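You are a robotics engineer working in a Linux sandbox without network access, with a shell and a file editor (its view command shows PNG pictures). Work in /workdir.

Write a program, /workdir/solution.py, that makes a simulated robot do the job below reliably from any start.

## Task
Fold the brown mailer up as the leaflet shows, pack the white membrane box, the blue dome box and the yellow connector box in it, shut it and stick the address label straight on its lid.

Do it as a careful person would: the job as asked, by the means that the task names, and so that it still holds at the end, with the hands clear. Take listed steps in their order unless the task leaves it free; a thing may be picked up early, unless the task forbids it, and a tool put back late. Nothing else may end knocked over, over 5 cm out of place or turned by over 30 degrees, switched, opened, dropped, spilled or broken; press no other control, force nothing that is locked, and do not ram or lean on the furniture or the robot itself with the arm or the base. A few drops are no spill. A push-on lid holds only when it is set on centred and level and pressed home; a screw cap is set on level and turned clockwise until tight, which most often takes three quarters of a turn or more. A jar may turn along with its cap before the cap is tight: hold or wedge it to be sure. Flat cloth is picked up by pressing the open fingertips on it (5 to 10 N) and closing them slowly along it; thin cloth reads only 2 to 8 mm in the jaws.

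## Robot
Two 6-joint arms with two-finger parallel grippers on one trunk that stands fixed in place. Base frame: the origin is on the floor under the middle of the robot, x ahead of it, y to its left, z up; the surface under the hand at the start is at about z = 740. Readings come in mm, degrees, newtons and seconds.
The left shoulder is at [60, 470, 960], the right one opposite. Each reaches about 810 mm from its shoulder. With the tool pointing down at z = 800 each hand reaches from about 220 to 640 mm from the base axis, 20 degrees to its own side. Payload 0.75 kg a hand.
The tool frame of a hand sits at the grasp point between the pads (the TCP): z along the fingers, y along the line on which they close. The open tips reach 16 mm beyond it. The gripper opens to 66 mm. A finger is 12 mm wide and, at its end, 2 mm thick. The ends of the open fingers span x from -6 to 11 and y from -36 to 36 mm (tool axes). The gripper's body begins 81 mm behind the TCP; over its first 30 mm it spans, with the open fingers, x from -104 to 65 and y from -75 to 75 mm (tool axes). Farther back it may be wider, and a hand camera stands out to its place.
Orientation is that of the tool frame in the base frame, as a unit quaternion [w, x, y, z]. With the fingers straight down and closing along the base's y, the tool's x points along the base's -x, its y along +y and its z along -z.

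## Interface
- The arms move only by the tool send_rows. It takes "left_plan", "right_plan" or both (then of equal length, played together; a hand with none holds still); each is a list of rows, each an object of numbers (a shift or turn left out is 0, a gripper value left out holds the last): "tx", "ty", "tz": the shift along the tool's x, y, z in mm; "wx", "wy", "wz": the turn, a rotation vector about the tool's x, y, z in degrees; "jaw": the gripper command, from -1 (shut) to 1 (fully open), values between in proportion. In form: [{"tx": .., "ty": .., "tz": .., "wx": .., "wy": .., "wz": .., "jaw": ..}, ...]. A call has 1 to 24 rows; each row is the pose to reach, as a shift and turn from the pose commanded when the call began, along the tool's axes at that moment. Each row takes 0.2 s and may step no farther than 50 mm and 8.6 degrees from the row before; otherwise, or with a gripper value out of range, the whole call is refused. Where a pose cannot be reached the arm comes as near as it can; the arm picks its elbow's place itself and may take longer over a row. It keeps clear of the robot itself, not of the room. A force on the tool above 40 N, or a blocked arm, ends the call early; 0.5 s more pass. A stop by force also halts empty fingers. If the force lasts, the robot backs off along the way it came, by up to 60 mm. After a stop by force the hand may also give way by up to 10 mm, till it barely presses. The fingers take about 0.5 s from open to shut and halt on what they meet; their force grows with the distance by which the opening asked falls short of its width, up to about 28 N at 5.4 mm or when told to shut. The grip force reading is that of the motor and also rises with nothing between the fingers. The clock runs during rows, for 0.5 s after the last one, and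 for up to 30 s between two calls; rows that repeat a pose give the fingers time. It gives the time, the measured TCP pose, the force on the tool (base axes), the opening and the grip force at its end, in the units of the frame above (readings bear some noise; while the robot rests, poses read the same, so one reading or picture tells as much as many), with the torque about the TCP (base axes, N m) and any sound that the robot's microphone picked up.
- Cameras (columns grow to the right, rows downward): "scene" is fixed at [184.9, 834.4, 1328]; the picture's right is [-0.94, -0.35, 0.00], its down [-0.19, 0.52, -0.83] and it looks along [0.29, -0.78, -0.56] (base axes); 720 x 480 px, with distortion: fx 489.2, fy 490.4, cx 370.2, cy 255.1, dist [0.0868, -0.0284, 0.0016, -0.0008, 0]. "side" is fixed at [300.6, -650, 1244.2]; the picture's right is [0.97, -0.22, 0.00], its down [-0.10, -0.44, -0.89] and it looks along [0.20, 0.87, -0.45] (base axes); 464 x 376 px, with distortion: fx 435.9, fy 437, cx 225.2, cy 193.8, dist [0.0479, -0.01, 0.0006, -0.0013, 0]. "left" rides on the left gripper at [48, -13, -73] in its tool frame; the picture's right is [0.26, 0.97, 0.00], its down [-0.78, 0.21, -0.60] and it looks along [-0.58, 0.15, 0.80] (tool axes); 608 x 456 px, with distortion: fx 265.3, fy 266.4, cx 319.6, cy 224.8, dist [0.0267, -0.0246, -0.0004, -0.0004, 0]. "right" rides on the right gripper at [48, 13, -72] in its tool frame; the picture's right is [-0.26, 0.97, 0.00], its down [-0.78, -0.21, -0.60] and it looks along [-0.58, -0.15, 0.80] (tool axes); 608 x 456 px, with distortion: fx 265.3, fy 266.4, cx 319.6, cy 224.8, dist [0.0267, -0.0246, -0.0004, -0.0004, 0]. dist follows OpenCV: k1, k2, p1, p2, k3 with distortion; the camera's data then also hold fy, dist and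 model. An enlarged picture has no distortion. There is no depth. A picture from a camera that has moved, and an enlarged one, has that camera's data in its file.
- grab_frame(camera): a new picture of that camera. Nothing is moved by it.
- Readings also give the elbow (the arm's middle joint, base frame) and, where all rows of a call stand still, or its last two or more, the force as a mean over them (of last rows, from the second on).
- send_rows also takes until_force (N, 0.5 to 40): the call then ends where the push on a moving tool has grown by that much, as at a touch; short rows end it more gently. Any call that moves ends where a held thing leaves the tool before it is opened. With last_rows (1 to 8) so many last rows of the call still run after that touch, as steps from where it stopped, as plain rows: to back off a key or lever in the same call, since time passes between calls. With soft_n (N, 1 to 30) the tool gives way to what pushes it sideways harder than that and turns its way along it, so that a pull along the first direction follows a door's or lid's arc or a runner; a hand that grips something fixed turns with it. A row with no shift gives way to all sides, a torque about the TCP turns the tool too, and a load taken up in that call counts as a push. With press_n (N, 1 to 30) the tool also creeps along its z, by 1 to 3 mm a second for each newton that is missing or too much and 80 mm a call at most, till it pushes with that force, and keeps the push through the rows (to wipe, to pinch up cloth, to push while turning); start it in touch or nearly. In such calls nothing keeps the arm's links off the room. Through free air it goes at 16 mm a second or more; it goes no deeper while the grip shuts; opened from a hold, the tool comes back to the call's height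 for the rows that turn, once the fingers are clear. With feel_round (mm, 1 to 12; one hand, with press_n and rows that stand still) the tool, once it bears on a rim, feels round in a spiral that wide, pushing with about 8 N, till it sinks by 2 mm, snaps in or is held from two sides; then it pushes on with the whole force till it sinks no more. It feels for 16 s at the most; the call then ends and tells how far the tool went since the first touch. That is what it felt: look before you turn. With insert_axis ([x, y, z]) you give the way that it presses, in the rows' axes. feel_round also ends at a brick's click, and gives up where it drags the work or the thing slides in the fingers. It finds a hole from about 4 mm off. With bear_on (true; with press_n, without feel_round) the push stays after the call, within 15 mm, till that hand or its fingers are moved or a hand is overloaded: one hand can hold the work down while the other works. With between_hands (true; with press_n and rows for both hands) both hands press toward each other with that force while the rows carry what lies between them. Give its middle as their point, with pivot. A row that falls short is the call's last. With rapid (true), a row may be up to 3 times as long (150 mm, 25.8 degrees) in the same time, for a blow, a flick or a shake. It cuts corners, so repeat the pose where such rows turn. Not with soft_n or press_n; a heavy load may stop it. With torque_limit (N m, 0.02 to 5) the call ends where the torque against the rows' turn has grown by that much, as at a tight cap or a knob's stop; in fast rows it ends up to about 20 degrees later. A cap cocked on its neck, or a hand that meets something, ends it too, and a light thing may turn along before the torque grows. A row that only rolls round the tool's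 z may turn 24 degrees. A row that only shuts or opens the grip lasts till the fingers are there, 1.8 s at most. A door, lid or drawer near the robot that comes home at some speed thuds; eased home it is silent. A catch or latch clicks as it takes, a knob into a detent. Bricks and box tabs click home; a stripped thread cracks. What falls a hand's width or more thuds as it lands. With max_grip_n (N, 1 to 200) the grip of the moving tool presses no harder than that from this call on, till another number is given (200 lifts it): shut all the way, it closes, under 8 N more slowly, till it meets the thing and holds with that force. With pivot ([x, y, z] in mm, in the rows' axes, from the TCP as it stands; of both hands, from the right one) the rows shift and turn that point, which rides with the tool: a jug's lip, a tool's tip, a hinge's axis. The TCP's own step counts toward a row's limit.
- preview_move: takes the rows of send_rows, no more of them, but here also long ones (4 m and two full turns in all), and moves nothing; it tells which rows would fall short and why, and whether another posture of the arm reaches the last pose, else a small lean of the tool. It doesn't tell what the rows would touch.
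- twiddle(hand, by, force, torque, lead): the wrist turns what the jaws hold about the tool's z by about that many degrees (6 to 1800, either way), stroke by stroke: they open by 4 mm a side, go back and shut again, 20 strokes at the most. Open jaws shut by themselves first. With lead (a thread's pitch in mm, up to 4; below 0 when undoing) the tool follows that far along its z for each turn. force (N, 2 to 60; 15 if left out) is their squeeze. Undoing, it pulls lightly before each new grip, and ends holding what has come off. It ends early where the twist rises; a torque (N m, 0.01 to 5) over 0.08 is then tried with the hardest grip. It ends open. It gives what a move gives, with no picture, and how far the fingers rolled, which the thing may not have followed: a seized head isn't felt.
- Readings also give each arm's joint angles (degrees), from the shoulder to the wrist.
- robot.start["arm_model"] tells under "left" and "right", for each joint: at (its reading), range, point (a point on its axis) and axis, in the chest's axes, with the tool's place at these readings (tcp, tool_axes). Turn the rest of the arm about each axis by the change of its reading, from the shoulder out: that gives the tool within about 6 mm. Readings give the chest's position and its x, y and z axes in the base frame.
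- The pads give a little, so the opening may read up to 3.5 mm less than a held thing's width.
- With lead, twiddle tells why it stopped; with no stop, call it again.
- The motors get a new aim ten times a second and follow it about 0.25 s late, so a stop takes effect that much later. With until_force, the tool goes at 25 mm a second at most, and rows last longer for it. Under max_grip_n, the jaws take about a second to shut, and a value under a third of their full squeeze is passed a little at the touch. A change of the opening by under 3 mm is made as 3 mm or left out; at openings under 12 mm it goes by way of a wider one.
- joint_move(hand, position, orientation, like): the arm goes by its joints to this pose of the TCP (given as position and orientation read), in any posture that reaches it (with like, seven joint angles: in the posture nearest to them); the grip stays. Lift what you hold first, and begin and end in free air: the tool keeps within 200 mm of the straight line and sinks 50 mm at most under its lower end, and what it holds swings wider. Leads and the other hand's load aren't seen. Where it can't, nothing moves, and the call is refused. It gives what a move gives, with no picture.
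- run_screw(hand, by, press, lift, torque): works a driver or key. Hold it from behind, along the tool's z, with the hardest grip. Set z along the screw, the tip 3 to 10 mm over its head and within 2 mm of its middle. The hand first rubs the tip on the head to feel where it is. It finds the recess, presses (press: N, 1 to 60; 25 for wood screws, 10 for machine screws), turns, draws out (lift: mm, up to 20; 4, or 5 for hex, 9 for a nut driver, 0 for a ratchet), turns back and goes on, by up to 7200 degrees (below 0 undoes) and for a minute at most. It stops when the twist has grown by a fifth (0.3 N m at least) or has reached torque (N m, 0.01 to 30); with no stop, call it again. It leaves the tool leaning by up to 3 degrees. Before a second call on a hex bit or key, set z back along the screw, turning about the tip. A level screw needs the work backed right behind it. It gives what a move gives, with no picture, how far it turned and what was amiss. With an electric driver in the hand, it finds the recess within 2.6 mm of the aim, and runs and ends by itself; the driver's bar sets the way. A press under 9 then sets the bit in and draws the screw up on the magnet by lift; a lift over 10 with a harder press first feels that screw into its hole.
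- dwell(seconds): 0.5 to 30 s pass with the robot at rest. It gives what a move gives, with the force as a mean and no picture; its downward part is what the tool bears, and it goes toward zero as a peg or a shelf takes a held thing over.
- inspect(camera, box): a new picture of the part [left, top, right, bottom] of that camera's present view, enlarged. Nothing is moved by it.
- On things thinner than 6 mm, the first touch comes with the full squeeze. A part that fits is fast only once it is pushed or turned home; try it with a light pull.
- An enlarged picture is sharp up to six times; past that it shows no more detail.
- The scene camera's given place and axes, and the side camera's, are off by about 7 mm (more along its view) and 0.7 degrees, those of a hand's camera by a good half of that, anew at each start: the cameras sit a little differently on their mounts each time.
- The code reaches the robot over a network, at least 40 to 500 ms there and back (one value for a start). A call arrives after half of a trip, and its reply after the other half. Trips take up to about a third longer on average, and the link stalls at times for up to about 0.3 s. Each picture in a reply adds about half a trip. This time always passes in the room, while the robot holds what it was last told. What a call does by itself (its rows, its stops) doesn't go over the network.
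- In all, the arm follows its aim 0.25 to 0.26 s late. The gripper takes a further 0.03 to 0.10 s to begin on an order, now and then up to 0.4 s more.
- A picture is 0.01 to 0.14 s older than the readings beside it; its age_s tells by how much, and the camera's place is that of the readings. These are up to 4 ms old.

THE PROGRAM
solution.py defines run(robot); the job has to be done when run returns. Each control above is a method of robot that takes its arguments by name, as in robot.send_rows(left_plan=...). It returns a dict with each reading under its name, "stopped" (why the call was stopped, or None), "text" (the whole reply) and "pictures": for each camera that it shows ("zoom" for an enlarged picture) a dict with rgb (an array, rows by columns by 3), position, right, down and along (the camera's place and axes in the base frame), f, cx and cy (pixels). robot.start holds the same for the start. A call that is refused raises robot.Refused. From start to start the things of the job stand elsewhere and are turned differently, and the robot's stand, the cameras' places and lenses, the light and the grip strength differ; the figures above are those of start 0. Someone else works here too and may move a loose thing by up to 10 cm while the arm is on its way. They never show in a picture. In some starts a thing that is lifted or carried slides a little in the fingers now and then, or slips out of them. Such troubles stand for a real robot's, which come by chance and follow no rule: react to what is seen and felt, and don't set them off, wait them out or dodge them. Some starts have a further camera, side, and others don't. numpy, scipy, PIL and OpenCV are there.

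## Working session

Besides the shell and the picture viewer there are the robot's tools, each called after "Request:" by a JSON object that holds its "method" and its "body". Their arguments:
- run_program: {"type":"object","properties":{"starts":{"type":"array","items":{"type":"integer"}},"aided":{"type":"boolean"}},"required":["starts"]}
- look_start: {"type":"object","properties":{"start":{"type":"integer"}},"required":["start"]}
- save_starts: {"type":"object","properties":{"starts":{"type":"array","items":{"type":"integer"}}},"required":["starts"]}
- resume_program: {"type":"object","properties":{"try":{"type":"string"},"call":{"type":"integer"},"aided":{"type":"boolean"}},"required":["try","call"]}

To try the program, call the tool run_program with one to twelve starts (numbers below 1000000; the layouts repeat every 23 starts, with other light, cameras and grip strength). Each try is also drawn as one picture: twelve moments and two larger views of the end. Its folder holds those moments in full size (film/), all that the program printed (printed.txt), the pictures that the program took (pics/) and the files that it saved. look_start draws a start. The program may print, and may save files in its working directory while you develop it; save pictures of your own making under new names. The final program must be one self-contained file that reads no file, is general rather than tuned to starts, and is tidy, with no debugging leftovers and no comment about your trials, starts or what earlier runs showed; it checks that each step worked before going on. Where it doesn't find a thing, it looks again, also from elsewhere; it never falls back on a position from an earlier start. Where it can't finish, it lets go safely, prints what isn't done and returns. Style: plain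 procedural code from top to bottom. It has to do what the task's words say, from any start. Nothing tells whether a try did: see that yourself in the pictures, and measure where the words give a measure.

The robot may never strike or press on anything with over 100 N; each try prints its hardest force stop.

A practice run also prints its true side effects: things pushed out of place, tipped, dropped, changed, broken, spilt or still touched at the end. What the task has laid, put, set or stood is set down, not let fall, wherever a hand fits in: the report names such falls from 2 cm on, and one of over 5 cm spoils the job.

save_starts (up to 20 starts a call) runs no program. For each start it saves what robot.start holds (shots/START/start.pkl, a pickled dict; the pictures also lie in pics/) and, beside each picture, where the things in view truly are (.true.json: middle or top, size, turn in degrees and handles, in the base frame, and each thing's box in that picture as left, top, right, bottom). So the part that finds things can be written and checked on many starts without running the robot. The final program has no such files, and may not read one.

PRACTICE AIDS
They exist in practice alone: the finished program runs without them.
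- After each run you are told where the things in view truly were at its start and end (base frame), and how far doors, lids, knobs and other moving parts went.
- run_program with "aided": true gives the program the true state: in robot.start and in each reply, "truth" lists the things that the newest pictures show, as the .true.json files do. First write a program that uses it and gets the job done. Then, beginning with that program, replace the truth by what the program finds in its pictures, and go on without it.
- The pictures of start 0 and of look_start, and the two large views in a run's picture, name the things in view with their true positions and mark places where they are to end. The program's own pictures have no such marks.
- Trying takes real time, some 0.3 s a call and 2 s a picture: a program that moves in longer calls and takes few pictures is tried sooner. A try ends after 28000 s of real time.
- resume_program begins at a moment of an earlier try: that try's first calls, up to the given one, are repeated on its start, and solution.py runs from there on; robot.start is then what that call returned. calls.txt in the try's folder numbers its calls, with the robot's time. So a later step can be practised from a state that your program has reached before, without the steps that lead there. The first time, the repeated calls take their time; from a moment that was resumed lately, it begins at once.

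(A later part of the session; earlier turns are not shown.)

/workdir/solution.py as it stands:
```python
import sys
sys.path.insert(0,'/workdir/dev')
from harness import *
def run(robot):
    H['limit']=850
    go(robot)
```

```bash
cd /workdir; cat dev/harness.py; cat dev/s.sh; cat dev/o.sh; cat dev/ed.py; ls dev runs | head -150
```

```text
"development wrapper round main.py: logs against the truth, keeps views and states"
import sys,pickle,copy,traceback,time,os
sys.path[:0]=['/workdir','/workdir/dev']
import main
from main import *
np.set_printoptions(suppress=True,precision=1,linewidth=220,floatmode='fixed')
cv2.setNumThreads(1)
H=dict(n=0,truth={},seen={},level=1,t=0)
def log(*a): print(*a,file=H.get('out'),flush=True)
def f0(v,f='%.0f'): return ','.join(f%x for x in v)
def snapshot(): return copy.deepcopy({k:(v if k!='reply' else {a:b for a,b in v.items() if a!='pictures'}) for k,v in S.items() if k not in('robot','views')})
def where():
    skip=('play','step','move','swing','run','snap','<listcomp>','<lambda>','wait','<module>')
    return '>'.join(f'{f.name}:{f.lineno}' for f in [f for f in traceback.extract_stack() if f.filename.endswith('main.py') and f.name not in skip][-2:])
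NAMES={'brown mailer':MAILER,'white membrane box':WHITE,'blue dome box':BLUE,'yellow connector box':YELLOW,'address label':LABEL}
def panel(n):
    n=n[len('brown mailer '):]
    for a,b in (('wall top','top'),(' wall',''),('lid wing','wing'),(' flap','')): n=n.replace(a,b)
    return n
def digest(truth):
    D={'angles':{}}
    for t in truth or []:
        if t['name'] in NAMES: D[NAMES[t['name']]]=(*t['centre'],t['yaw'],t['tilt'])
        elif t['name'].startswith('brown mailer') and 'now' in t: D['angles'][panel(t['name'])]=t['now']
    return D
def short(n): return ''.join(w[0] for w in n.split()) if ' ' in n else n
class Proxy:
    def __init__(s,robot): s.robot=robot; s.start=robot.start; s.Refused=robot.Refused
    def __getattr__(s,name):
        def call(**k):
            r=getattr(s.robot,name)(**k); H['n']+=1; H['t']=r.get('t',H['t']); D=digest(r.get('truth')); H['truth']=D
            if name in('grab_frame','inspect'):
                shot={a:b for a,b in list(r['pictures'].values())[0].items() if a!='rgb'}
                pickle.dump(dict(n=H['n'],hand=k['camera'],shot=shot,reply={a:b for a,b in r.items() if a!='pictures'},S=snapshot(),truth=D,where=where()),H['views']); H['views'].flush()
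                cv2.imwrite('v%03d.png'%H['n'],np.uint8(list(r['pictures'].values())[0]['rgb'])[:,:,::-1],[cv2.IMWRITE_PNG_COMPRESSION,1])
                return r
            extra=[re.sub(r'stopped: stopped in row (\d+) .(.).*?: the (held|force)(.*? at \d+ N)?.*',lambda m:'STOP %s%s %s%s'%(m[2],m[1],m[3],(m[4] or '')[-5:]),f'{a}: {str(v)[:100]}') for a,v in r.items() if not a.startswith(('stopped in','left_','right_','chest','left joints','right joints','stops so')) and a not in('t','text','pictures','truth','arm_model') and v]
            new={a:v for a,v in D['angles'].items() if abs(v-H['seen'].get(a,0))>1.5}; H['seen'].update(new)
            hs=[h for h in HANDS if h+'_plan' in k or k.get('hand')==h]; I=inv(S.get(MAILER,np.eye(4))); o=[]
            for h in hs:
                T=forward(h,np.delete(r[h+'_joint angles'],2)+S['offset'][h]); F=r[h+'_contact_force']
                o.append(f"{h[0]}{f0((I@T)[:3,3])} e{f0((I@T-I@S['goal'][h])[:3,3])} w{r[h+'_gripper_width']:.0f}/{r[h+'_grip_force']:.0f}"+(' F'+f0(F) if norm(F)>7 else ''))
            m=D.get(MAILER); ms=f0(m) if m and m!=H.get('m') else ''; H['m']=m or H.get('m')
            print('#%d %.0f'%(H['n'],H['t']),where(),*o,ms,*sorted('%s=%.0f'%(short(a),v) for a,v in new.items()),*extra,file=H['full'],flush=True)
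            if extra: print('#%d'%H['n'],where().split('>')[-1],*extra,file=H['out'].f[0],flush=True)
            return r
        return call
class Both:
    def __init__(s,*f): s.f=f
    def write(s,x): [f.write(x) for f in s.f]
    def flush(s): [f.flush() for f in s.f]
def errors(name,T):
    t=H['truth'].get(name)
    if not t: return '?'
    T=inv(S.get('bias',np.eye(4)))@T
    return f0([*(T[:2,3]-t[:2]),wrap(heading(T[:,0])-t[3],360 if name==MAILER else 180)],'%.1f')
def go(robot,first=0,last=None,resume=None,then=None):
    H['full']=open('full.txt','w'); H['out']=Both(open('out.txt','w'),H['full']); H['views']=open('views.pkl','wb'); keep=open('states.pkl','wb')
    begin(Proxy(robot))
    if resume:
        import glob; A=[]
        for d in glob.glob(f'/workdir/runs/{resume}_*'): A+=load(d+'/states.pkl')
        a=min(A,key=lambda a:abs(a['t']-robot.start['t'])); S.update(a['S']); H['n']=a['n']; S['reply']=robot.start
        first=[s[0] for s in main.STEPS].index(a['next']); log('resumed',a['next'],a['t'],robot.start['t'])
    try:
        for i,(what,do,*args) in list(enumerate(main.STEPS))[first:]:
            pickle.dump(dict(t=H['t'] or robot.start['t'],n=H['n'],next=what,S=snapshot()),keep); keep.flush()
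            log('==',what,'#%d %.0fs cpu %.0f'%(H['n'],H['t'],time.process_time()))
            if what==last: break
            if carry_out(do,args): log('GAVE UP'); break
        else: main.stand_clear()
        if then: then()
    except Exception as e:
        log('FAIL',repr(e)[:300],*[f'{f.name}:{f.lineno}' for f in traceback.extract_tb(e.__traceback__) if f.filename.endswith(('main.py','harness.py','solution.py'))][1:])
    pickle.dump(dict(t=H['t'],n=H['n'],next=None,S=snapshot()),open('end.pkl','wb'))
    log('end #%d %.0fs cpu %.0f'%(H['n'],H['t'],time.process_time()))
def load(fn):
    f=open(fn,'rb'); A=[]
    while f.peek(1): A.append(pickle.load(f))
    return A
class Replay:
    def __init__(s,d,rec): s.d,s.rec=d,rec
    def grab_frame(s,camera):
        return {**s.rec['reply'],'pictures':{camera:{**s.rec['shot'],'rgb':cv2.imread('%s/v%03d.png'%(s.d,s.rec['n']))[:,:,::-1]}}}
def view_of(d,rec,**over):
    S.clear(); S.update(copy.deepcopy(rec['S'])); S.update(over); S['robot']=Replay(d,rec); H['truth']=rec['truth']; return snap(rec['hand'])
def draw(view,pairs=()):
    im=np.clip(np.exp(view['log'])-10,0,255)[:,:,::-1].astype(np.uint8).copy(); im[view['hidden']>0,0]=np.minimum(im[view['hidden']>0,0].astype(int)+70,255)
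    for v in pairs:
        for e in v[2]: cv2.circle(im,tuple(np.int32(e*16).tolist()),20,(0,0,255),-1,cv2.LINE_AA,4)
    return im
def wire(im,view,name,T,angles={},colour=(0,255,0)):
    m=SHAPES[name]
    for n,F in frames(angles,name).items():
        P=apply(inv(eye(view))@T@F,[(x,y,m['thickness']) for x,y in m['panels'][n][3]])
        if P[:,2].min()>10: cv2.polylines(im,[np.int32(pixels(view,P)*16)],True,colour,1,cv2.LINE_AA,4)
    return im
def sheet(ims,cols=3,w=456,fn='/workdir/tmp/a.png'):
    ims=[cv2.resize(i,(w,w*i.shape[0]//i.shape[1]),interpolation=cv2.INTER_AREA) for i in ims]; ims+=[ims[0]*0]*(-len(ims)%cols)
    cv2.imwrite(fn,np.vstack([np.hstack(ims[i:i+cols]) for i in range(0,len(ims),cols)]))
_track,_fit,_locate,_snap,_search=main.track,main.fit,main.locate,main.snap,main.search
def fit_(*a,**k):
    f=_fit(*a,**k); H.setdefault('fits',[]).append(f); return f
def snap_(h):
    v=_snap(h); v['truth']=H['truth']; v['n']=H['n']; return v
def search_(*a,**k):
    r=_search(*a,**k); H['score']=r[1]; return r
def t_count():
    S['nb']=S.get('nb',0)+1; return True
def merged(views):
    D={}; A={}
    for v in views: D.update(v['truth']); A.update(v['truth'].get('angles',{}))
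    H['truth']={**D,'angles':A}; return H['truth']
def track_(views,guesses,*a,**k):
    H['fits']=[]; D=merged(views); before=errors(MAILER,S[MAILER]); ok=_track(views,guesses,*a,**k); f=next((f for f in H['fits'] if f['angles'] is S['angles']),H['fits'][-1])
    if ok and MAILER in D and 'prise' in where() and t_count(): t=D[MAILER]; S['bias']=mix(S.get('bias',np.eye(4)),S[MAILER]@inv(flat(t[0],t[1],t[3])),1/S['nb'])
    A=D['angles']; off={n:S['angles'].get(n,0)-v for n,v in A.items()}; names={n for g in guesses for n in g}
    log('#%d'%H['n'],where().split('>')[0],'LOOK' if ok else 'LOST','%.2f/%d'%(f['share'],f['hits']),'was',before,'is',errors(MAILER,S[MAILER]),
        *['%s=%s%s'%(short(n),'%.0f'%A[n] if n in A else '~%.0f'%S['angles'][n],'%+.0f'%off[n] if n in off else '') for n in sorted(names|{n for n in off if abs(off[n])>4})])
    if H.get('cheat') and MAILER in D:
        t=D[MAILER]; T=S.get('bias',np.eye(4))@flat(t[0],t[1],t[3])
        if span(T,S[MAILER],*((5,2.5) if 'bias' in S else (14,5)))>1: S[MAILER]=T; log('   CHEAT pose')
        S['angles'].update({n:A[n] for n in off if abs(off[n])>10}); return True
    return ok
def locate_(name,views,*a,**k):
    H['fits']=[]; merged(views); ok=_locate(name,views,*a,**k); f=H['fits'][-1]
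    log('#%d'%H['n'],where().split('>')[-1],name,'ok' if ok else 'LOST','%.2f %.2f/%d'%(H['score'],f['share'],f['hits']),f0([*f['pose'][:2,3],heading(f['pose'][:,0])]),errors(name,f['pose'])); return ok
main.track,main.fit,main.locate,main.snap,main.search=track_,fit_,locate_,snap_,search_; snap=snap_
_clear=main.stand_clear
def clear_():
    e=sys.exc_info()[1]
    if e: log('#%d TROUBLE'%H['n'],str(e)[:70],*[f'{f.name}:{f.lineno}' for f in traceback.extract_tb(e.__traceback__) if f.name not in('play','step','move','swing','carry_out')])
    if H['t']>H.get('limit',1e9): raise RuntimeError('time limit')
    _clear()
main.stand_clear=clear_
# summary of the last (or given) run: troubles, lost looks, last step
cd /workdir; n=${1:-$(ls runs | tail -1 | cut -d_ -f1)}; for d in runs/${n}_*; do echo "## ${d#runs/} $(grep '^==' $d/out.txt | tail -1 | cut -c4-) / $(tail -1 $d/out.txt)"; grep -E "TROUBLE|LOST|FAIL|GAVE" $d/out.txt | cut -c1-150 | head -${2:-7}; done
# tail of out.txt of the last run's tries: o.sh [lines] [grep -v pattern]
cd /workdir; n=$(ls runs | tail -1 | cut -d_ -f1); for d in runs/${n}_*; do echo "## $d"; grep -Ev "${2:-take_stock.* ok |approach.* ok |park.* ok |centre.*LOOK}" $d/out.txt | cut -c1-170 | tail -${1:-40}; done
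"tiny editor for src/*.py:  from ed import *; rep(a,b); done()"
import glob,os
F={f:open(f).read() for f in sorted(glob.glob('/workdir/src/[0-9]*.py'))}
def rep(a,b):
    n=sum(s.count(a) for s in F.values()); assert n==1,(n,a)
    for f in F: F[f]=F[f].replace(a,b)
def fun(name,text):
    "replace a whole top-level function"
    import re
    for f,s in F.items():
        m=re.search(r'^def %s\(.*?(?=\n\n\n|\Z)'%name,s,re.S|re.M)
        if m: F[f]=s[:m.start()]+text.strip('\n')+s[m.end():] if text else s[:m.start()]+s[m.end():].lstrip('\n'); return
    raise KeyError(name)
def done():
    for f,s in F.items(): open(f,'w').write(s)
    os.system('bash /workdir/dev/make.sh')
dev:
__pycache__
arm.py
boxmodel.py
calres.py
d2.py
d3.py
d4.py
design.py
dry.py
dry2.py
dryr.py
e032.py
ed.py
flatfit.py
fpred.py
geo.py
harness.py
ident.py
kin.py
lab.py
last.sh
make.sh
o.sh
o2.py
opt.py
out.txt
s.sh
sheet.py
show.py
states.pkl
steps.py
steps_098.py
truths.py
util.py
v1.py

runs:
003_start0
004_start1
005_start14
006_start12
006_start14
006_start18
007_start12
008_start12
009_start12
010_start12
011_start12
012_start12
013_start12
014_start12
015_start12
016_start12
017_start12
018_start12
019_start12
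020_start12
021_start12
022_start12
023_start12
024_start12
025_start12
026_start12
027_start12
028_start12
029_start12
030_start12
031_start12
032_start12
033_start12
034_start12
035_start12
036_start12
037_start12
038_start12
039_start12
040_start12
041_start12
042_start12
043_start12
044_start12
045_start12
046_start12
047_start12
048_start12
049_start12
050_start12
051_start12
052_start12
053_start12
054_start12
055_start12
056_start12
057_start12
058_start12
059_start12
060_start12
061_start12
062_start12
063_start12
064_start12
065_start12
066_start12
067_start12
068_start12
069_start12
070_start12
071_start12
072_start12
073_start12
074_start12
075_start12
076_start12
077_start12
078_start12
079_start12
080_start12
081_start12
082_start12
083_start12
084_start12
085_start12
086_start12
087_start12
088_start12
089_start12
090_start12
091_start12
092_start12
093_start12
094_start12
095_start12
096_start12
097_start12
098_start12
099_start12
100_start12
100_start17
100_start5
100_start8
101_start12
101_start5
101_start8
102_start12
102_start5
102_start8
103_start0
103_start1
103_start12
```

```bash
cd /workdir; for s in 4 14; do echo "### $s"; awk '/== raise its edges/{f=1} f' runs/104_start$s/full.txt | cut -c1-170 | awk '/front/{g=1} g' | head -42; done
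```

```text
### 4
#176 prise:952 LOOK 0.97/312 was -0.0,-0.7,-0.1 is 0.9,1.4,-0.2 front=0-2
#177 218 prise:959>send:206 l-32,-70,6 e-2,-2,-2 w66/0 
#178 219 prise:960>send:206 l-28,-66,2 e2,3,0 w66/0 
#179 220 stay:755>send:206 l-29,-68,1 e1,1,-1 w65/0 F2,-2,14 
#180 226 prise:962>send:206 l-30,-70,1 e0,-2,-2 w58/14 F-0,-1,14 352,252,741,-95,0
#181 229 prise:965>send:206 l-31,-59,17 e-1,-6,-7 w44/0 F-7,1,12 360,251,742,-96,0 front=15
#182 230 prise:967>send:206 l-31,-53,20 e-1,-1,-2 w48/0 371,253,751,-95,6
#183 231 prise:968>send:206 l-31,-64,18 e-1,0,-1 w66/0 366,252,778,-95,30
#184 232 prise:969>send:206 l-31,-59,70 e-1,1,0 w66/0 367,253,838,-95,36
#185 233 prise:951>send:206 l-31,-68,71 e-1,1,1 w66/0 359,253,839,-95,36
#187 prise:952 LOST 0.27/61 was -4.1,0.4,-0.2 is -4.1,0.4,-0.2 front=15-17
#187 TROUBLE the mailer is not where it should be raise_edges:1042 seize:979 prise:952 look:715
#188 237 stay:755>send:206 l-31,-68,71 e-1,0,1 w66/0 358,253,839,-95,37
#189 238 stand_clear:1569>send:206 l-29,-67,78 e1,1,3 w66/0 359,252,846,-95,37
#190 240 stand_clear:1570>send:206 l-29,-66,128 e1,2,3 w66/0 360,250,896,-95,37
#191 241 rise:759>send:206 l-32,-69,232 e-2,-0,2 w66/0 358,254,1000,-95,37
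#192 242 stand_clear:1573>send:206 l-75,-28,309 e1,1,-1 w66/0 365,406,1076,0,36
#193 243 stay:755>send:206 r389,53,277 e-3,0,1 w66/0 365,406,1077,0,36
#194 244 stand_clear:1569>send:206 r393,54,282 e-1,1,1 w66/0 
#195 246 stand_clear:1570>send:206 r418,59,324 e-2,2,1 w66/0 
#196 246 rise:759>send:206 r419,59,323 e-2,2,0 w66/0 
#197 248 stand_clear:1573>send:206 r579,31,309 e-2,0,-1 w66/0 366,406,1077,0,36
#198 250 look_afresh:723>send:206 l-162,-104,305 e-1,0,5 w66/0 344,432,1070,-65,33
#199 251 look_afresh:723>send:206 r291,-2,310 e0,-3,-0 w66/0 343,431,1069,-65,33
#201 carry_out:1582 LOST 0.22/123 was 11.9,-177.6,-30.2 is 11.9,-177.6,-30.2 front=15-17 li=40-0 ri=~51
#202 257 look_afresh:723>send:206 l-190,-23,300 e0,3,0 w66/0 422,417,1066,-90,33
#203 258 look_afresh:723>send:206 r312,71,314 e3,3,1 w66/0 423,418,1065,-90,32
#205 carry_out:1582 LOST 0.20/114 was -68.1,-164.6,-5.2 is -68.1,-164.6,-5.2 front=15-17 li=40-0 ri=~51
#206 263 look_afresh:723>send:206 l-100,-165,303 e2,-2,3 w66/0 270,408,1068,-40,32
#207 265 look_afresh:723>send:206 r249,-78,305 e-2,-3,-2 w66/0 269,409,1067,-40,31
#209 carry_out:1582 LOST 0.12/56 was 85.9,-155.6,-55.2 is 85.9,-155.6,-55.2 front=15-17 li=40-0 ri=~51
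#209 TROUBLE the mailer is nowhere to be seen look_afresh:727
#210 270 stay:755>send:206 l-99,-163,298 e2,-1,-2 w66/0 272,409,1060,-40,28
#211 271 stand_clear:1569>send:206 l-101,-164,308 e2,-1,3 w66/0 271,411,1070,-40,27
#212 272 stand_clear:1570>send:206 l-111,-166,353 e0,2,-1 w66/0 271,421,1112,-40,25
#213 273 rise:759>send:206 l-112,-169,356 e-1,-2,2 w66/0 268,423,1116,-40,25
#214 274 stand_clear:1573>send:206 l-79,-31,308 e-2,-2,-2 w66/0 362,413,1068,0,26
#215 275 stay:755>send:206 r250,-75,306 e-1,-0,-1 w66/0 363,413,1068,0,26
#216 276 stand_clear:1569>send:206 r252,-75,312 e-1,-1,-0 w66/0 364,413,1068,0,26
#217 278 stand_clear:1570>send:206 r269,-74,362 e1,-0,2 w66/0 
#218 279 rise:759>send:206 r268,-74,360 e0,0,1 w66/0 
#219 281 stand_clear:1573>send:206 r583,28,308 e2,-3,-2 w66/0 
### 14
#157 prise:952 LOOK 0.98/304 was 0.3,-0.1,-0.3 is 0.5,-0.7,-0.3 front=0+1
#158 191 prise:959>send:206 l-31,-69,8 e-1,-1,-1 w66/0 
#159 193 prise:960>send:206 l-31,-70,1 e-1,-1,-1 w66/0 
#160 194 stay:755>send:206 l-31,-70,0 e-1,-2,-2 w66/0 F-0,-0,13 352,209,741,-91,0
#161 200 prise:962>send:206 l-32,-70,1 e-2,-2,-2 w58/16 F-0,0,17 350,209,741,-91,0
#162 202 prise:965>send:206 l-31,-59,18 e-1,-7,-6 w45/0 F-9,3,17  front=17
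#163 203 prise:967>send:206 l-32,-53,22 e-2,-0,-0 w49/0 357,210,742,-91,0
#164 205 prise:968>send:206 l-30,-65,20 e-0,-1,1 w66/0 
#165 206 prise:969>send:206 l-32,-62,70 e-2,-1,0 w66/0 
#166 207 prise:951>send:206 l-31,-69,70 e-1,-0,-0 w66/0 
#168 prise:952 LOOK 0.98/290 was -4.5,-1.7,-0.3 is 0.4,-0.9,-0.3 front=17+1
#169 208 prise:959>send:206 l-31,-70,9 e-1,-2,-1 w66/0 
#170 210 prise:960>send:206 l-30,-70,3 e-0,-1,-1 w66/0 
#171 211 stay:755>send:206 l-31,-69,2 e-1,-0,-1 w66/0 F-1,1,14 357,210,741,-91,0
#172 217 prise:962>send:206 l-31,-72,2 e-1,-5,-1 w45/13 F-6,1,17 356,210,742,-91,0
#173 219 prise:965>send:206 l-30,-59,17 e-0,-8,-6 w45/17 F-10,1,17 362,208,741,-91,0 front=60
#174 221 prise:967>send:206 l-32,-52,21 e-2,-0,-1 w50/0 375,211,753,-90,6 front=26
#175 222 prise:968>send:206 l-31,-65,19 e-1,-1,-0 w66/0 367,210,782,-90,32
#176 223 prise:969>send:206 l-32,-61,69 e-2,-1,-1 w66/0 369,212,839,-90,38
#177 224 prise:951>send:206 l-31,-68,70 e-1,0,-0 w66/0 361,211,840,-91,39
#179 prise:952 LOST 0.09/24 was -3.6,-1.9,-0.3 is -3.6,-1.9,-0.3 front=26-9
#179 TROUBLE the mailer is not where it should be raise_edges:1042 seize:979 prise:952 look:715
#180 228 stay:755>send:206 l-31,-68,70 e-1,1,0 w66/0 358,211,843,-91,43
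#181 229 stand_clear:1569>send:206 l-29,-68,76 e1,0,1 w66/0 359,209,849,-91,43
#182 231 stand_clear:1570>send:206 l-30,-67,127 e0,1,2 w66/0 359,209,900,-91,43
#183 232 rise:759>send:206 l-29,-68,232 e1,1,2 w66/0 358,208,1006,-91,43
#184 234 stand_clear:1573>send:206 l-119,-29,313 e2,-0,3 w66/0 358,398,1085,1,43
#185 234 stay:755>send:206 r350,26,276 e-1,1,-1 w66/0 358,398,1086,1,43
#186 236 stand_clear:1569>send:206 r353,26,281 e-1,0,-0 w66/0 
#187 237 stand_clear:1570>send:206 r379,27,324 e-0,-0,0 w66/0 358,398,1087,1,43
#188 238 rise:759>send:206 r379,27,325 e-1,-1,1 w66/0 
#189 239 stand_clear:1573>send:206 r540,-10,312 e1,-0,2 w66/0 
#190 240 look_afresh:723>send:206 l-173,-79,302 e1,-0,1 w66/0 357,386,1073,-68,40
#191 242 look_afresh:723>send:206 r255,-12,306 e-0,-2,-1 w66/0 
#193 carry_out:1582 LOST 0.16/93 was 0.4,-176.9,-23.3 is 0.4,-176.9,-23.3 front=26-9 li=41+1 ri=~37
#194 248 look_afresh:723>send:206 l-191,1,300 e-1,-1,-1 w66/0 433,369,1070,-93,38
#195 249 look_afresh:723>send:206 r296,51,310 e1,2,-2 w66/0 F5,4,3 434,369,1072,-93,39
#197 carry_out:1582 LOST 0.19/104 was -76.6,-159.9,1.7 is -76.6,-159.9,1.7 front=26-9 li=41+1 ri=~37
#198 254 look_afresh:723>send:206 l-126,-144,303 e-1,1,2 w66/0 282,372,1073,-43,40
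#199 256 look_afresh:723>send:206 r209,-83,303 e-1,-2,-0 w66/0 282,372,1072,-43,40
#201 carry_out:1582 LOST 0.14/56 was 75.4,-162.9,-48.3 is 75.4,-162.9,-48.3 front=26-9 li=41+1 ri=~37
#201 TROUBLE the mailer is nowhere to be seen look_afresh:727
```

```bash
cd /workdir; python3 - <<'P'
import cv2,numpy as np
ims=[cv2.imread(f) for f in ('runs/104_start4/v186.png','runs/104_start4/v187.png','runs/104_start14/v178.png','runs/104_start14/v179.png')]
cv2.imwrite('tmp/a.png',np.vstack([np.hstack(ims[:2]),np.hstack(ims[2:])]))
P
ls runs/104_start4/film runs/104_start4 | head -60
```

```text
runs/104_start4:
calls.txt
end.pkl
film
film.png
full.txt
out.txt
pics
printed.txt
solution.py
states.pkl
v005.png
v006.png
v009.png
v010.png
v013.png
v014.png
v016.png
v018.png
v020.png
v022.png
v024.png
v026.png
v028.png
v031.png
v033.png
v035.png
v037.png
v039.png
v041.png
v043.png
v047.png
v054.png
v056.png
v063.png
v065.png
v073.png
v080.png
v082.png
v083.png
v091.png
v092.png
v100.png
v101.png
v104.png
v105.png
v115.png
v116.png
v126.png
v127.png
v136.png
v137.png
v139.png
v140.png
v150.png
v151.png
v161.png
v162.png
v172.png
v173.png
```

View /workdir/tmp/a.png

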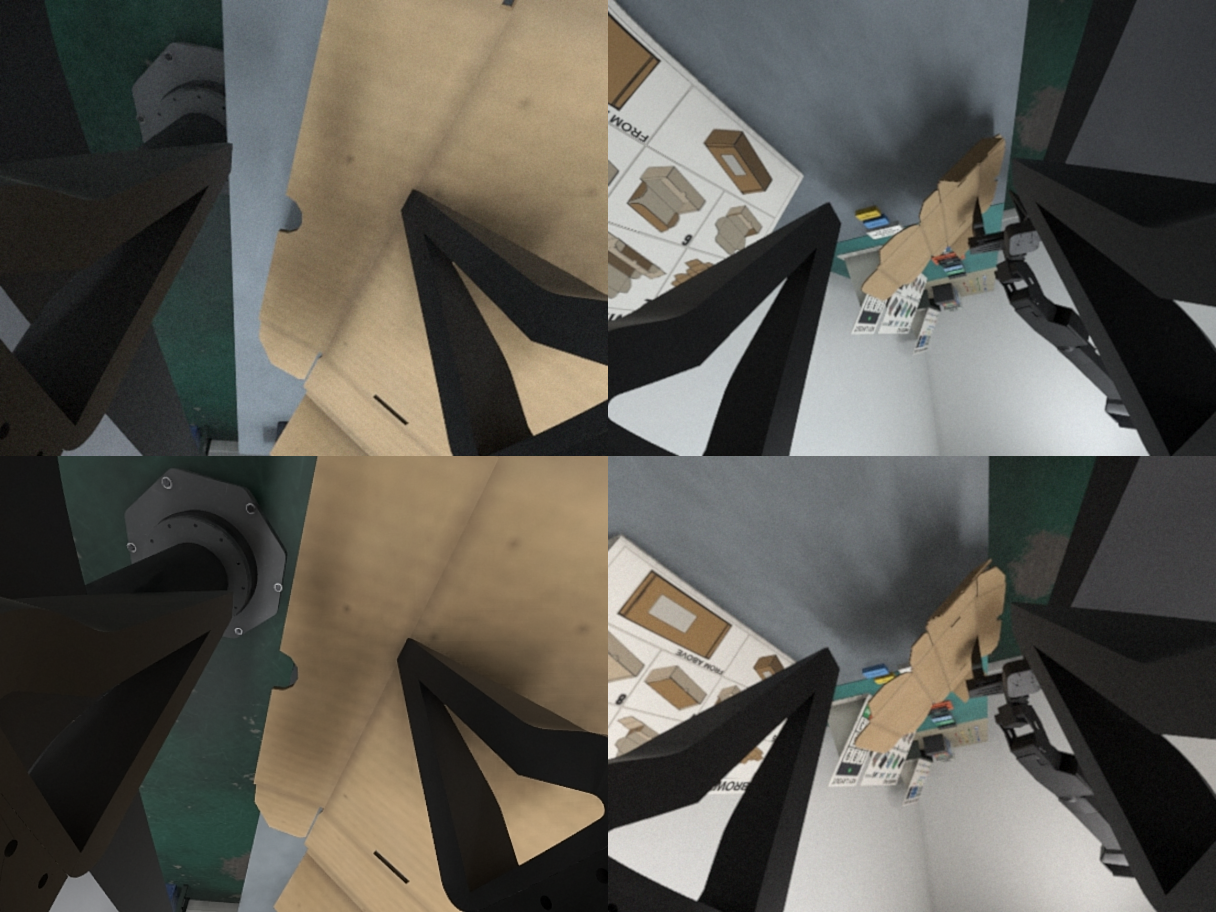

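```bash
cd /workdir; for s in 1 2 3 7 9 10 11 13 15 17; do echo "### $s"; awk '/== raise its edges/{f=1} /== fold the front/{f=0} f' runs/104_start$s/full.txt | grep -E "prise:965|seize|release|==|TROUBLE" | grep -v LOOK | sed -E 's/>send:206//' | cut -c1-120 | grep -E "prise|==|TROU|release" | head -14; done
```

```text
### 1
== raise its edges #137 165s cpu 13
#145 180 prise:965 l155,-22,23 e4,-2,-0 w52/8 F2,-8,20 346,193,742,-91,0 ri=56
#156 195 prise:965 l145,-21,14 e-4,-1,-8 w28/0 F3,-7,17 343,199,742,-92,0 ri=96
#170 215 prise:965 l-31,-58,19 e-1,-5,-5 w45/0 F-7,3,18 349,218,741,-93,0 front=22 ro=1
#181 230 prise:965 l-30,-58,18 e0,-7,-4 w39/15 F-8,2,20 360,218,741,-92,0 front=70
#193 245 release:995 l-30,-67,7 e0,0,0 w50/0 381,218,742,-93,0 front=43
#194 246 release:996 l-28,-68,71 e2,-0,1 w66/0 
== fold the back wall up #196 246s cpu 16
#204 261 prise:965 l-31,193,18 e-6,1,-4 w40/10 F7,-1,22 366,215,742,-91,0 tuck=45
#215 275 prise:965 l-30,191,16 e-5,1,-4 w36/15 F4,0,26 344,219,742,-90,0 tuck=65
#236 302 prise:965 l-26,196,6 e-1,6,-14 w21/3 320,221,742,-90,0 tuck=76 STOP l3 held
#237 304 prise:965 l-29,187,11 e-4,-2,-9 w22/0 F7,-2,19 r364,45,274 e-0,-1,-2 w66/0 313,221,742,-89,0 tuck=96
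### 2
== raise its edges #129 153s cpu 13
#137 168 prise:965 l154,-22,22 e3,-2,-1 w52/8 F1,-8,20 344,196,742,-92,0 ri=57
#148 185 prise:965 l150,-23,18 e1,-3,-3 w40/9 F-0,-6,22 343,205,742,-93,0 ri=82
#162 203 prise:965 l-28,-58,20 e2,-5,-4 w47/0 F-7,2,19 348,217,741,-92,0 front=22
#173 220 prise:965 l-30,-60,20 e0,-8,-3 w42/16 F-11,4,23 359,217,741,-93,0 front=66
#187 236 release:995 l-31,-68,7 e-1,-0,-0 w50/0 369,218,742,-94,0 front=45
#188 237 release:996 l-29,-67,72 e1,1,2 w66/0 
== fold the back wall up #190 237s cpu 16
#198 251 prise:965 l-30,193,19 e-5,1,-3 w38/0 F4,-1,25 363,214,742,-92,0 tuck=16
#209 266 prise:965 l-30,195,20 e-5,4,-1 w38/15 F3,0,27 349,216,742,-91,0 tuck=61
#220 280 prise:965 l-28,192,18 e-3,2,-2 w33/14 F5,-1,24 331,220,742,-91,0 tuck=72
### 3
== raise its edges #120 137s cpu 10
#128 151 prise:965 l152,-23,19 e1,-3,-4 w51/7 F2,-7,18 354,189,742,-92,0 ri=53
#139 167 prise:965 l148,-23,16 e-2,-3,-6 w40/4 F1,-2,20 354,196,742,-94,0 ri=88
#153 186 prise:965 l-32,-60,18 e-2,-7,-7 w47/0 F-9,2,15  front=5
#164 202 prise:965 l-32,-59,18 e-2,-7,-6 w46/3 F-7,3,15 371,208,741,-93,0 front=47
#175 216 prise:965 l-31,-59,16 e-1,-8,-6 w38/14 F-9,2,18 384,207,741,-92,0 front=72
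#187 231 release:995 l-30,-68,7 e0,-1,-0 w50/0 402,206,742,-93,0 front=44
#188 232 release:996 l-29,-68,70 e1,-0,-0 w66/0 
== fold the back wall up #190 232s cpu 14
#194 TROUBLE left hand out of reach, approached as far as the arm can back_wall:1060 seize:979 prise:959
#216 TROUBLE left hand out of reach, approached as far as the arm can back_wall:1060 seize:979 prise:959
#237 TROUBLE stopped in row 1 (left hand): the arm was blocked; the commanded pose  back_wall:1060 seize:979 prise:959
### 7
== raise its edges #137 192s cpu 11
#145 210 prise:965 l152,-22,19 e1,-2,-4 w44/7 F0,-7,21 348,205,742,-92,0 ri=46
#156 229 prise:965 l150,-24,18 e0,-4,-4 w38/13 F0,-4,23 348,226,742,-94,0 ri=70
#170 251 prise:965 l-29,-57,19 e1,-5,-5 w45/0 F-8,2,15 346,232,741,-92,0 front=21
#181 270 prise:965 l-30,-58,19 e-0,-7,-4 w42/15 F-10,3,21 357,231,741,-93,0 front=65
#195 289 release:995 l-31,-67,7 e-1,0,-0 w50/0 368,231,742,-93,0 front=43
#196 290 release:996 l-29,-67,71 e1,0,1 w66/0 
== fold the back wall up #198 290s cpu 14
#206 308 prise:965 l-29,190,15 e-4,-2,-7 w36/0 F3,-1,22 361,227,742,-91,0 tuck=14
#217 323 prise:965 l-30,192,17 e-5,1,-5 w38/14 F4,-1,25 342,226,742,-90,0 tuck=58
#228 340 prise:965 l-30,189,15 e-5,-0,-5 w33/14 F3,0,23 322,229,742,-89,0 tuck=72
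### 9
== raise its edges #202 234s cpu 15
#210 247 prise:965 l-157,19,21 e-5,-1,-2 w52/8 F-3,8,24  li=56
#221 263 prise:965 l-154,18,18 e-4,-2,-4 w40/9 F-3,7,22  li=83
#235 282 prise:965 l-31,-61,18 e-1,-8,-6 w43/0 F-8,1,16 343,175,742,-88,0 front=20
#246 296 prise:965 l-30,-62,18 e0,-10,-5 w39/13 F-10,2,19  front=70
#258 310 release:995 l-30,-68,6 e0,-1,-1 w50/0 376,180,742,-89,0 front=44
#259 311 release:996 l-28,-67,70 e2,1,0 w66/0 
== fold the back wall up #261 311s cpu 18
### 10
== raise its edges #146 184s cpu 13
#154 201 prise:965 l154,-22,20 e2,-2,-3 w49/9 F3,-9,25 346,197,742,-91,0 ri=52
#165 219 prise:965 l151,-22,19 e1,-2,-3 w42/9 F1,-5,20 347,203,742,-92,0 ri=82
#179 238 prise:965 l-31,-58,19 e-1,-5,-5 w46/0 F-8,2,16 352,215,741,-92,0 front=22
#190 256 prise:965 l-30,-58,17 e0,-7,-5 w38/14 F1,1,10 365,213,741,-91,0 front=66 rt=1 STOP l7 force 40 N
#191 257 prise:965 l-29,-56,19 e1,-5,-3 w37/9 F-8,2,19 r353,22,275 e0,-1,-2 w66/0  front=70
#206 276 release:995 l-30,-67,7 e-0,0,-0 w50/0 385,214,742,-92,1 front=44
#207 277 release:996 l-29,-66,70 e1,1,0 w66/0 
== fold the back wall up #209 277s cpu 16
#215 TROUBLE left hand out of reach, approached as far as the arm can back_wall:1060 seize:979 prise:961 stay:755
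#235 TROUBLE left hand out of reach, approached as far as the arm can back_wall:1060 seize:979 prise:959
#257 TROUBLE left hand out of reach, approached as far as the arm can back_wall:1060 seize:979 prise:961 stay:755
### 11
== raise its edges #129 162s cpu 10
#137 178 prise:965 l155,-23,19 e4,-3,-4 w46/7 F1,-9,20 353,197,742,-91,0 ri=47
#148 196 prise:965 l152,-23,20 e2,-3,-3 w40/10 F1,-8,22 352,211,742,-92,0 ri=76
#162 216 prise:965 l-30,-58,18 e0,-6,-6 w43/0 F-8,2,15 364,225,742,-91,0 front=22 rt=1
#173 234 prise:965 l-31,-62,17 e-1,-11,-5 w38/10 F2,-0,9 375,225,741,-91,0 front=68 STOP l7 force 40 N
#174 235 prise:965 l-30,-57,18 e-0,-6,-5 w38/8 F-9,3,20 r368,5,276 e0,-1,-2 w66/0 378,224,741,-91,0 front=71
#187 252 release:995 l-31,-69,6 e-1,-1,-1 w50/0 399,225,742,-91,1 front=44
#188 253 release:996 l-30,-67,75 e0,1,5 w66/0 
== fold the back wall up #190 253s cpu 14
#196 TROUBLE left hand out of reach, approached as far as the arm can back_wall:1060 seize:979 prise:961 stay:755
#218 TROUBLE left hand out of reach, approached as far as the arm can back_wall:1060 seize:979 prise:961 stay:755
#242 327 prise:965 l-31,191,15 e-6,-0,-7 w40/8 F9,-1,20 381,222,742,-89,0 ro=0 tuck=46
#253 342 prise:965 l-28,189,14 e-3,-2,-6 w36/15 F4,-0,24 361,226,742,-88,0 tuck=64
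#274 370 prise:965 l-31,186,9 e-6,-3,-11 w24/0 330,227,742,-87,0 tuck=90 STOP l6 held
### 13
== raise its edges #111 163s cpu 10
#119 181 prise:965 l153,-23,19 e2,-3,-5 w47/7 F1,-8,18 344,201,742,-91,0 ri=48
#130 201 prise:965 l151,-25,16 e1,-5,-6 w39/11 F-0,-5,21 347,219,742,-93,0 ri=67
#144 224 prise:965 l-31,-59,19 e-1,-6,-6 w45/0 F-8,2,14 348,225,741,-93,0 front=22
#155 245 prise:965 l-30,-56,14 e-0,-5,-9 w31/0 F-7,1,13 357,225,741,-93,0 front=90
#167 263 release:995 l-31,-67,6 e-1,0,-1 w50/0 385,224,742,-93,1 front=47
#168 265 release:996 l-30,-66,70 e0,1,0 w66/0 
== fold the back wall up #170 265s cpu 13
#176 TROUBLE left hand out of reach, approached as far as the arm can back_wall:1060 seize:979 prise:961 stay:755
#197 TROUBLE left hand out of reach, approached as far as the arm can back_wall:1060 seize:979 prise:960
#218 TROUBLE left hand out of reach, approached as far as the arm can back_wall:1060 seize:979 prise:960
### 15
== raise its edges #160 206s cpu 12
#168 221 prise:965 l-162,18,19 e-11,-2,-4 w47/4 F-1,7,15 339,191,742,-89,0 li=46
#179 239 prise:965 l-152,18,15 e-2,-2,-7 w35/1 F0,2,9  li=87 lt=7
#193 260 prise:965 l149,-26,15 e-3,-6,-8 w42/0 F1,-6,18 343,168,742,-92,0 ri=17
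#204 279 prise:965 l151,-25,17 e1,-5,-6 w41/12 F0,-5,20 346,184,742,-94,0 ri=62
#215 295 prise:965 l144,-23,10 e-5,-3,-11 w25/0 F2,-6,14 345,191,742,-96,0 ri=101 rt=11
#229 316 prise:965 l-30,-59,18 e-0,-6,-7 w45/0 F-8,2,12 352,211,741,-96,0 front=22
#240 334 prise:965 l-31,-57,17 e-1,-6,-6 w39/13 F-10,3,17 367,209,741,-96,0 front=70
#252 350 release:995 l-31,-65,8 e-1,2,1 w50/0 387,208,742,-96,0 front=44
#253 352 release:996 l-29,-67,75 e1,0,5 w66/0 
== fold the back wall up #255 352s cpu 18
#259 TROUBLE left hand out of reach, approached as far as the arm can back_wall:1060 seize:980
#279 TROUBLE left hand out of reach, approached as far as the arm can back_wall:1060 seize:980
#298 TROUBLE left hand out of reach, approached as far as the arm can back_wall:1060 seize:980
### 17
== raise its edges #174 292s cpu 12
#182 311 prise:965 l-159,19,20 e-8,-1,-3 w50/8 F-3,8,20  li=54
#193 333 prise:965 l-152,17,14 e-2,-3,-7 w32/1 F1,2,8 339,181,741,-90,0 li=91 lt=3
#207 358 prise:965 l-30,-61,18 e0,-8,-6 w43/0 F-7,2,19 342,161,742,-90,0 front=20
#218 378 prise:965 l-30,-60,17 e-0,-9,-6 w37/6 F-8,2,16  front=80
#230 397 release:995 l-30,-67,6 e0,0,-1 w50/0 378,164,742,-90,0 front=46
#231 399 release:996 l-29,-66,70 e1,1,0 w66/0 
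== fold the back wall up #233 399s cpu 16
#237 TROUBLE left hand out of reach, approached as far as the arm can back_wall:1060 seize:980
#258 TROUBLE left hand out of reach, approached as far as the arm can back_wall:1060 seize:981
#278 TROUBLE left hand out of reach, approached as far as the arm can back_wall:1060 seize:980
```

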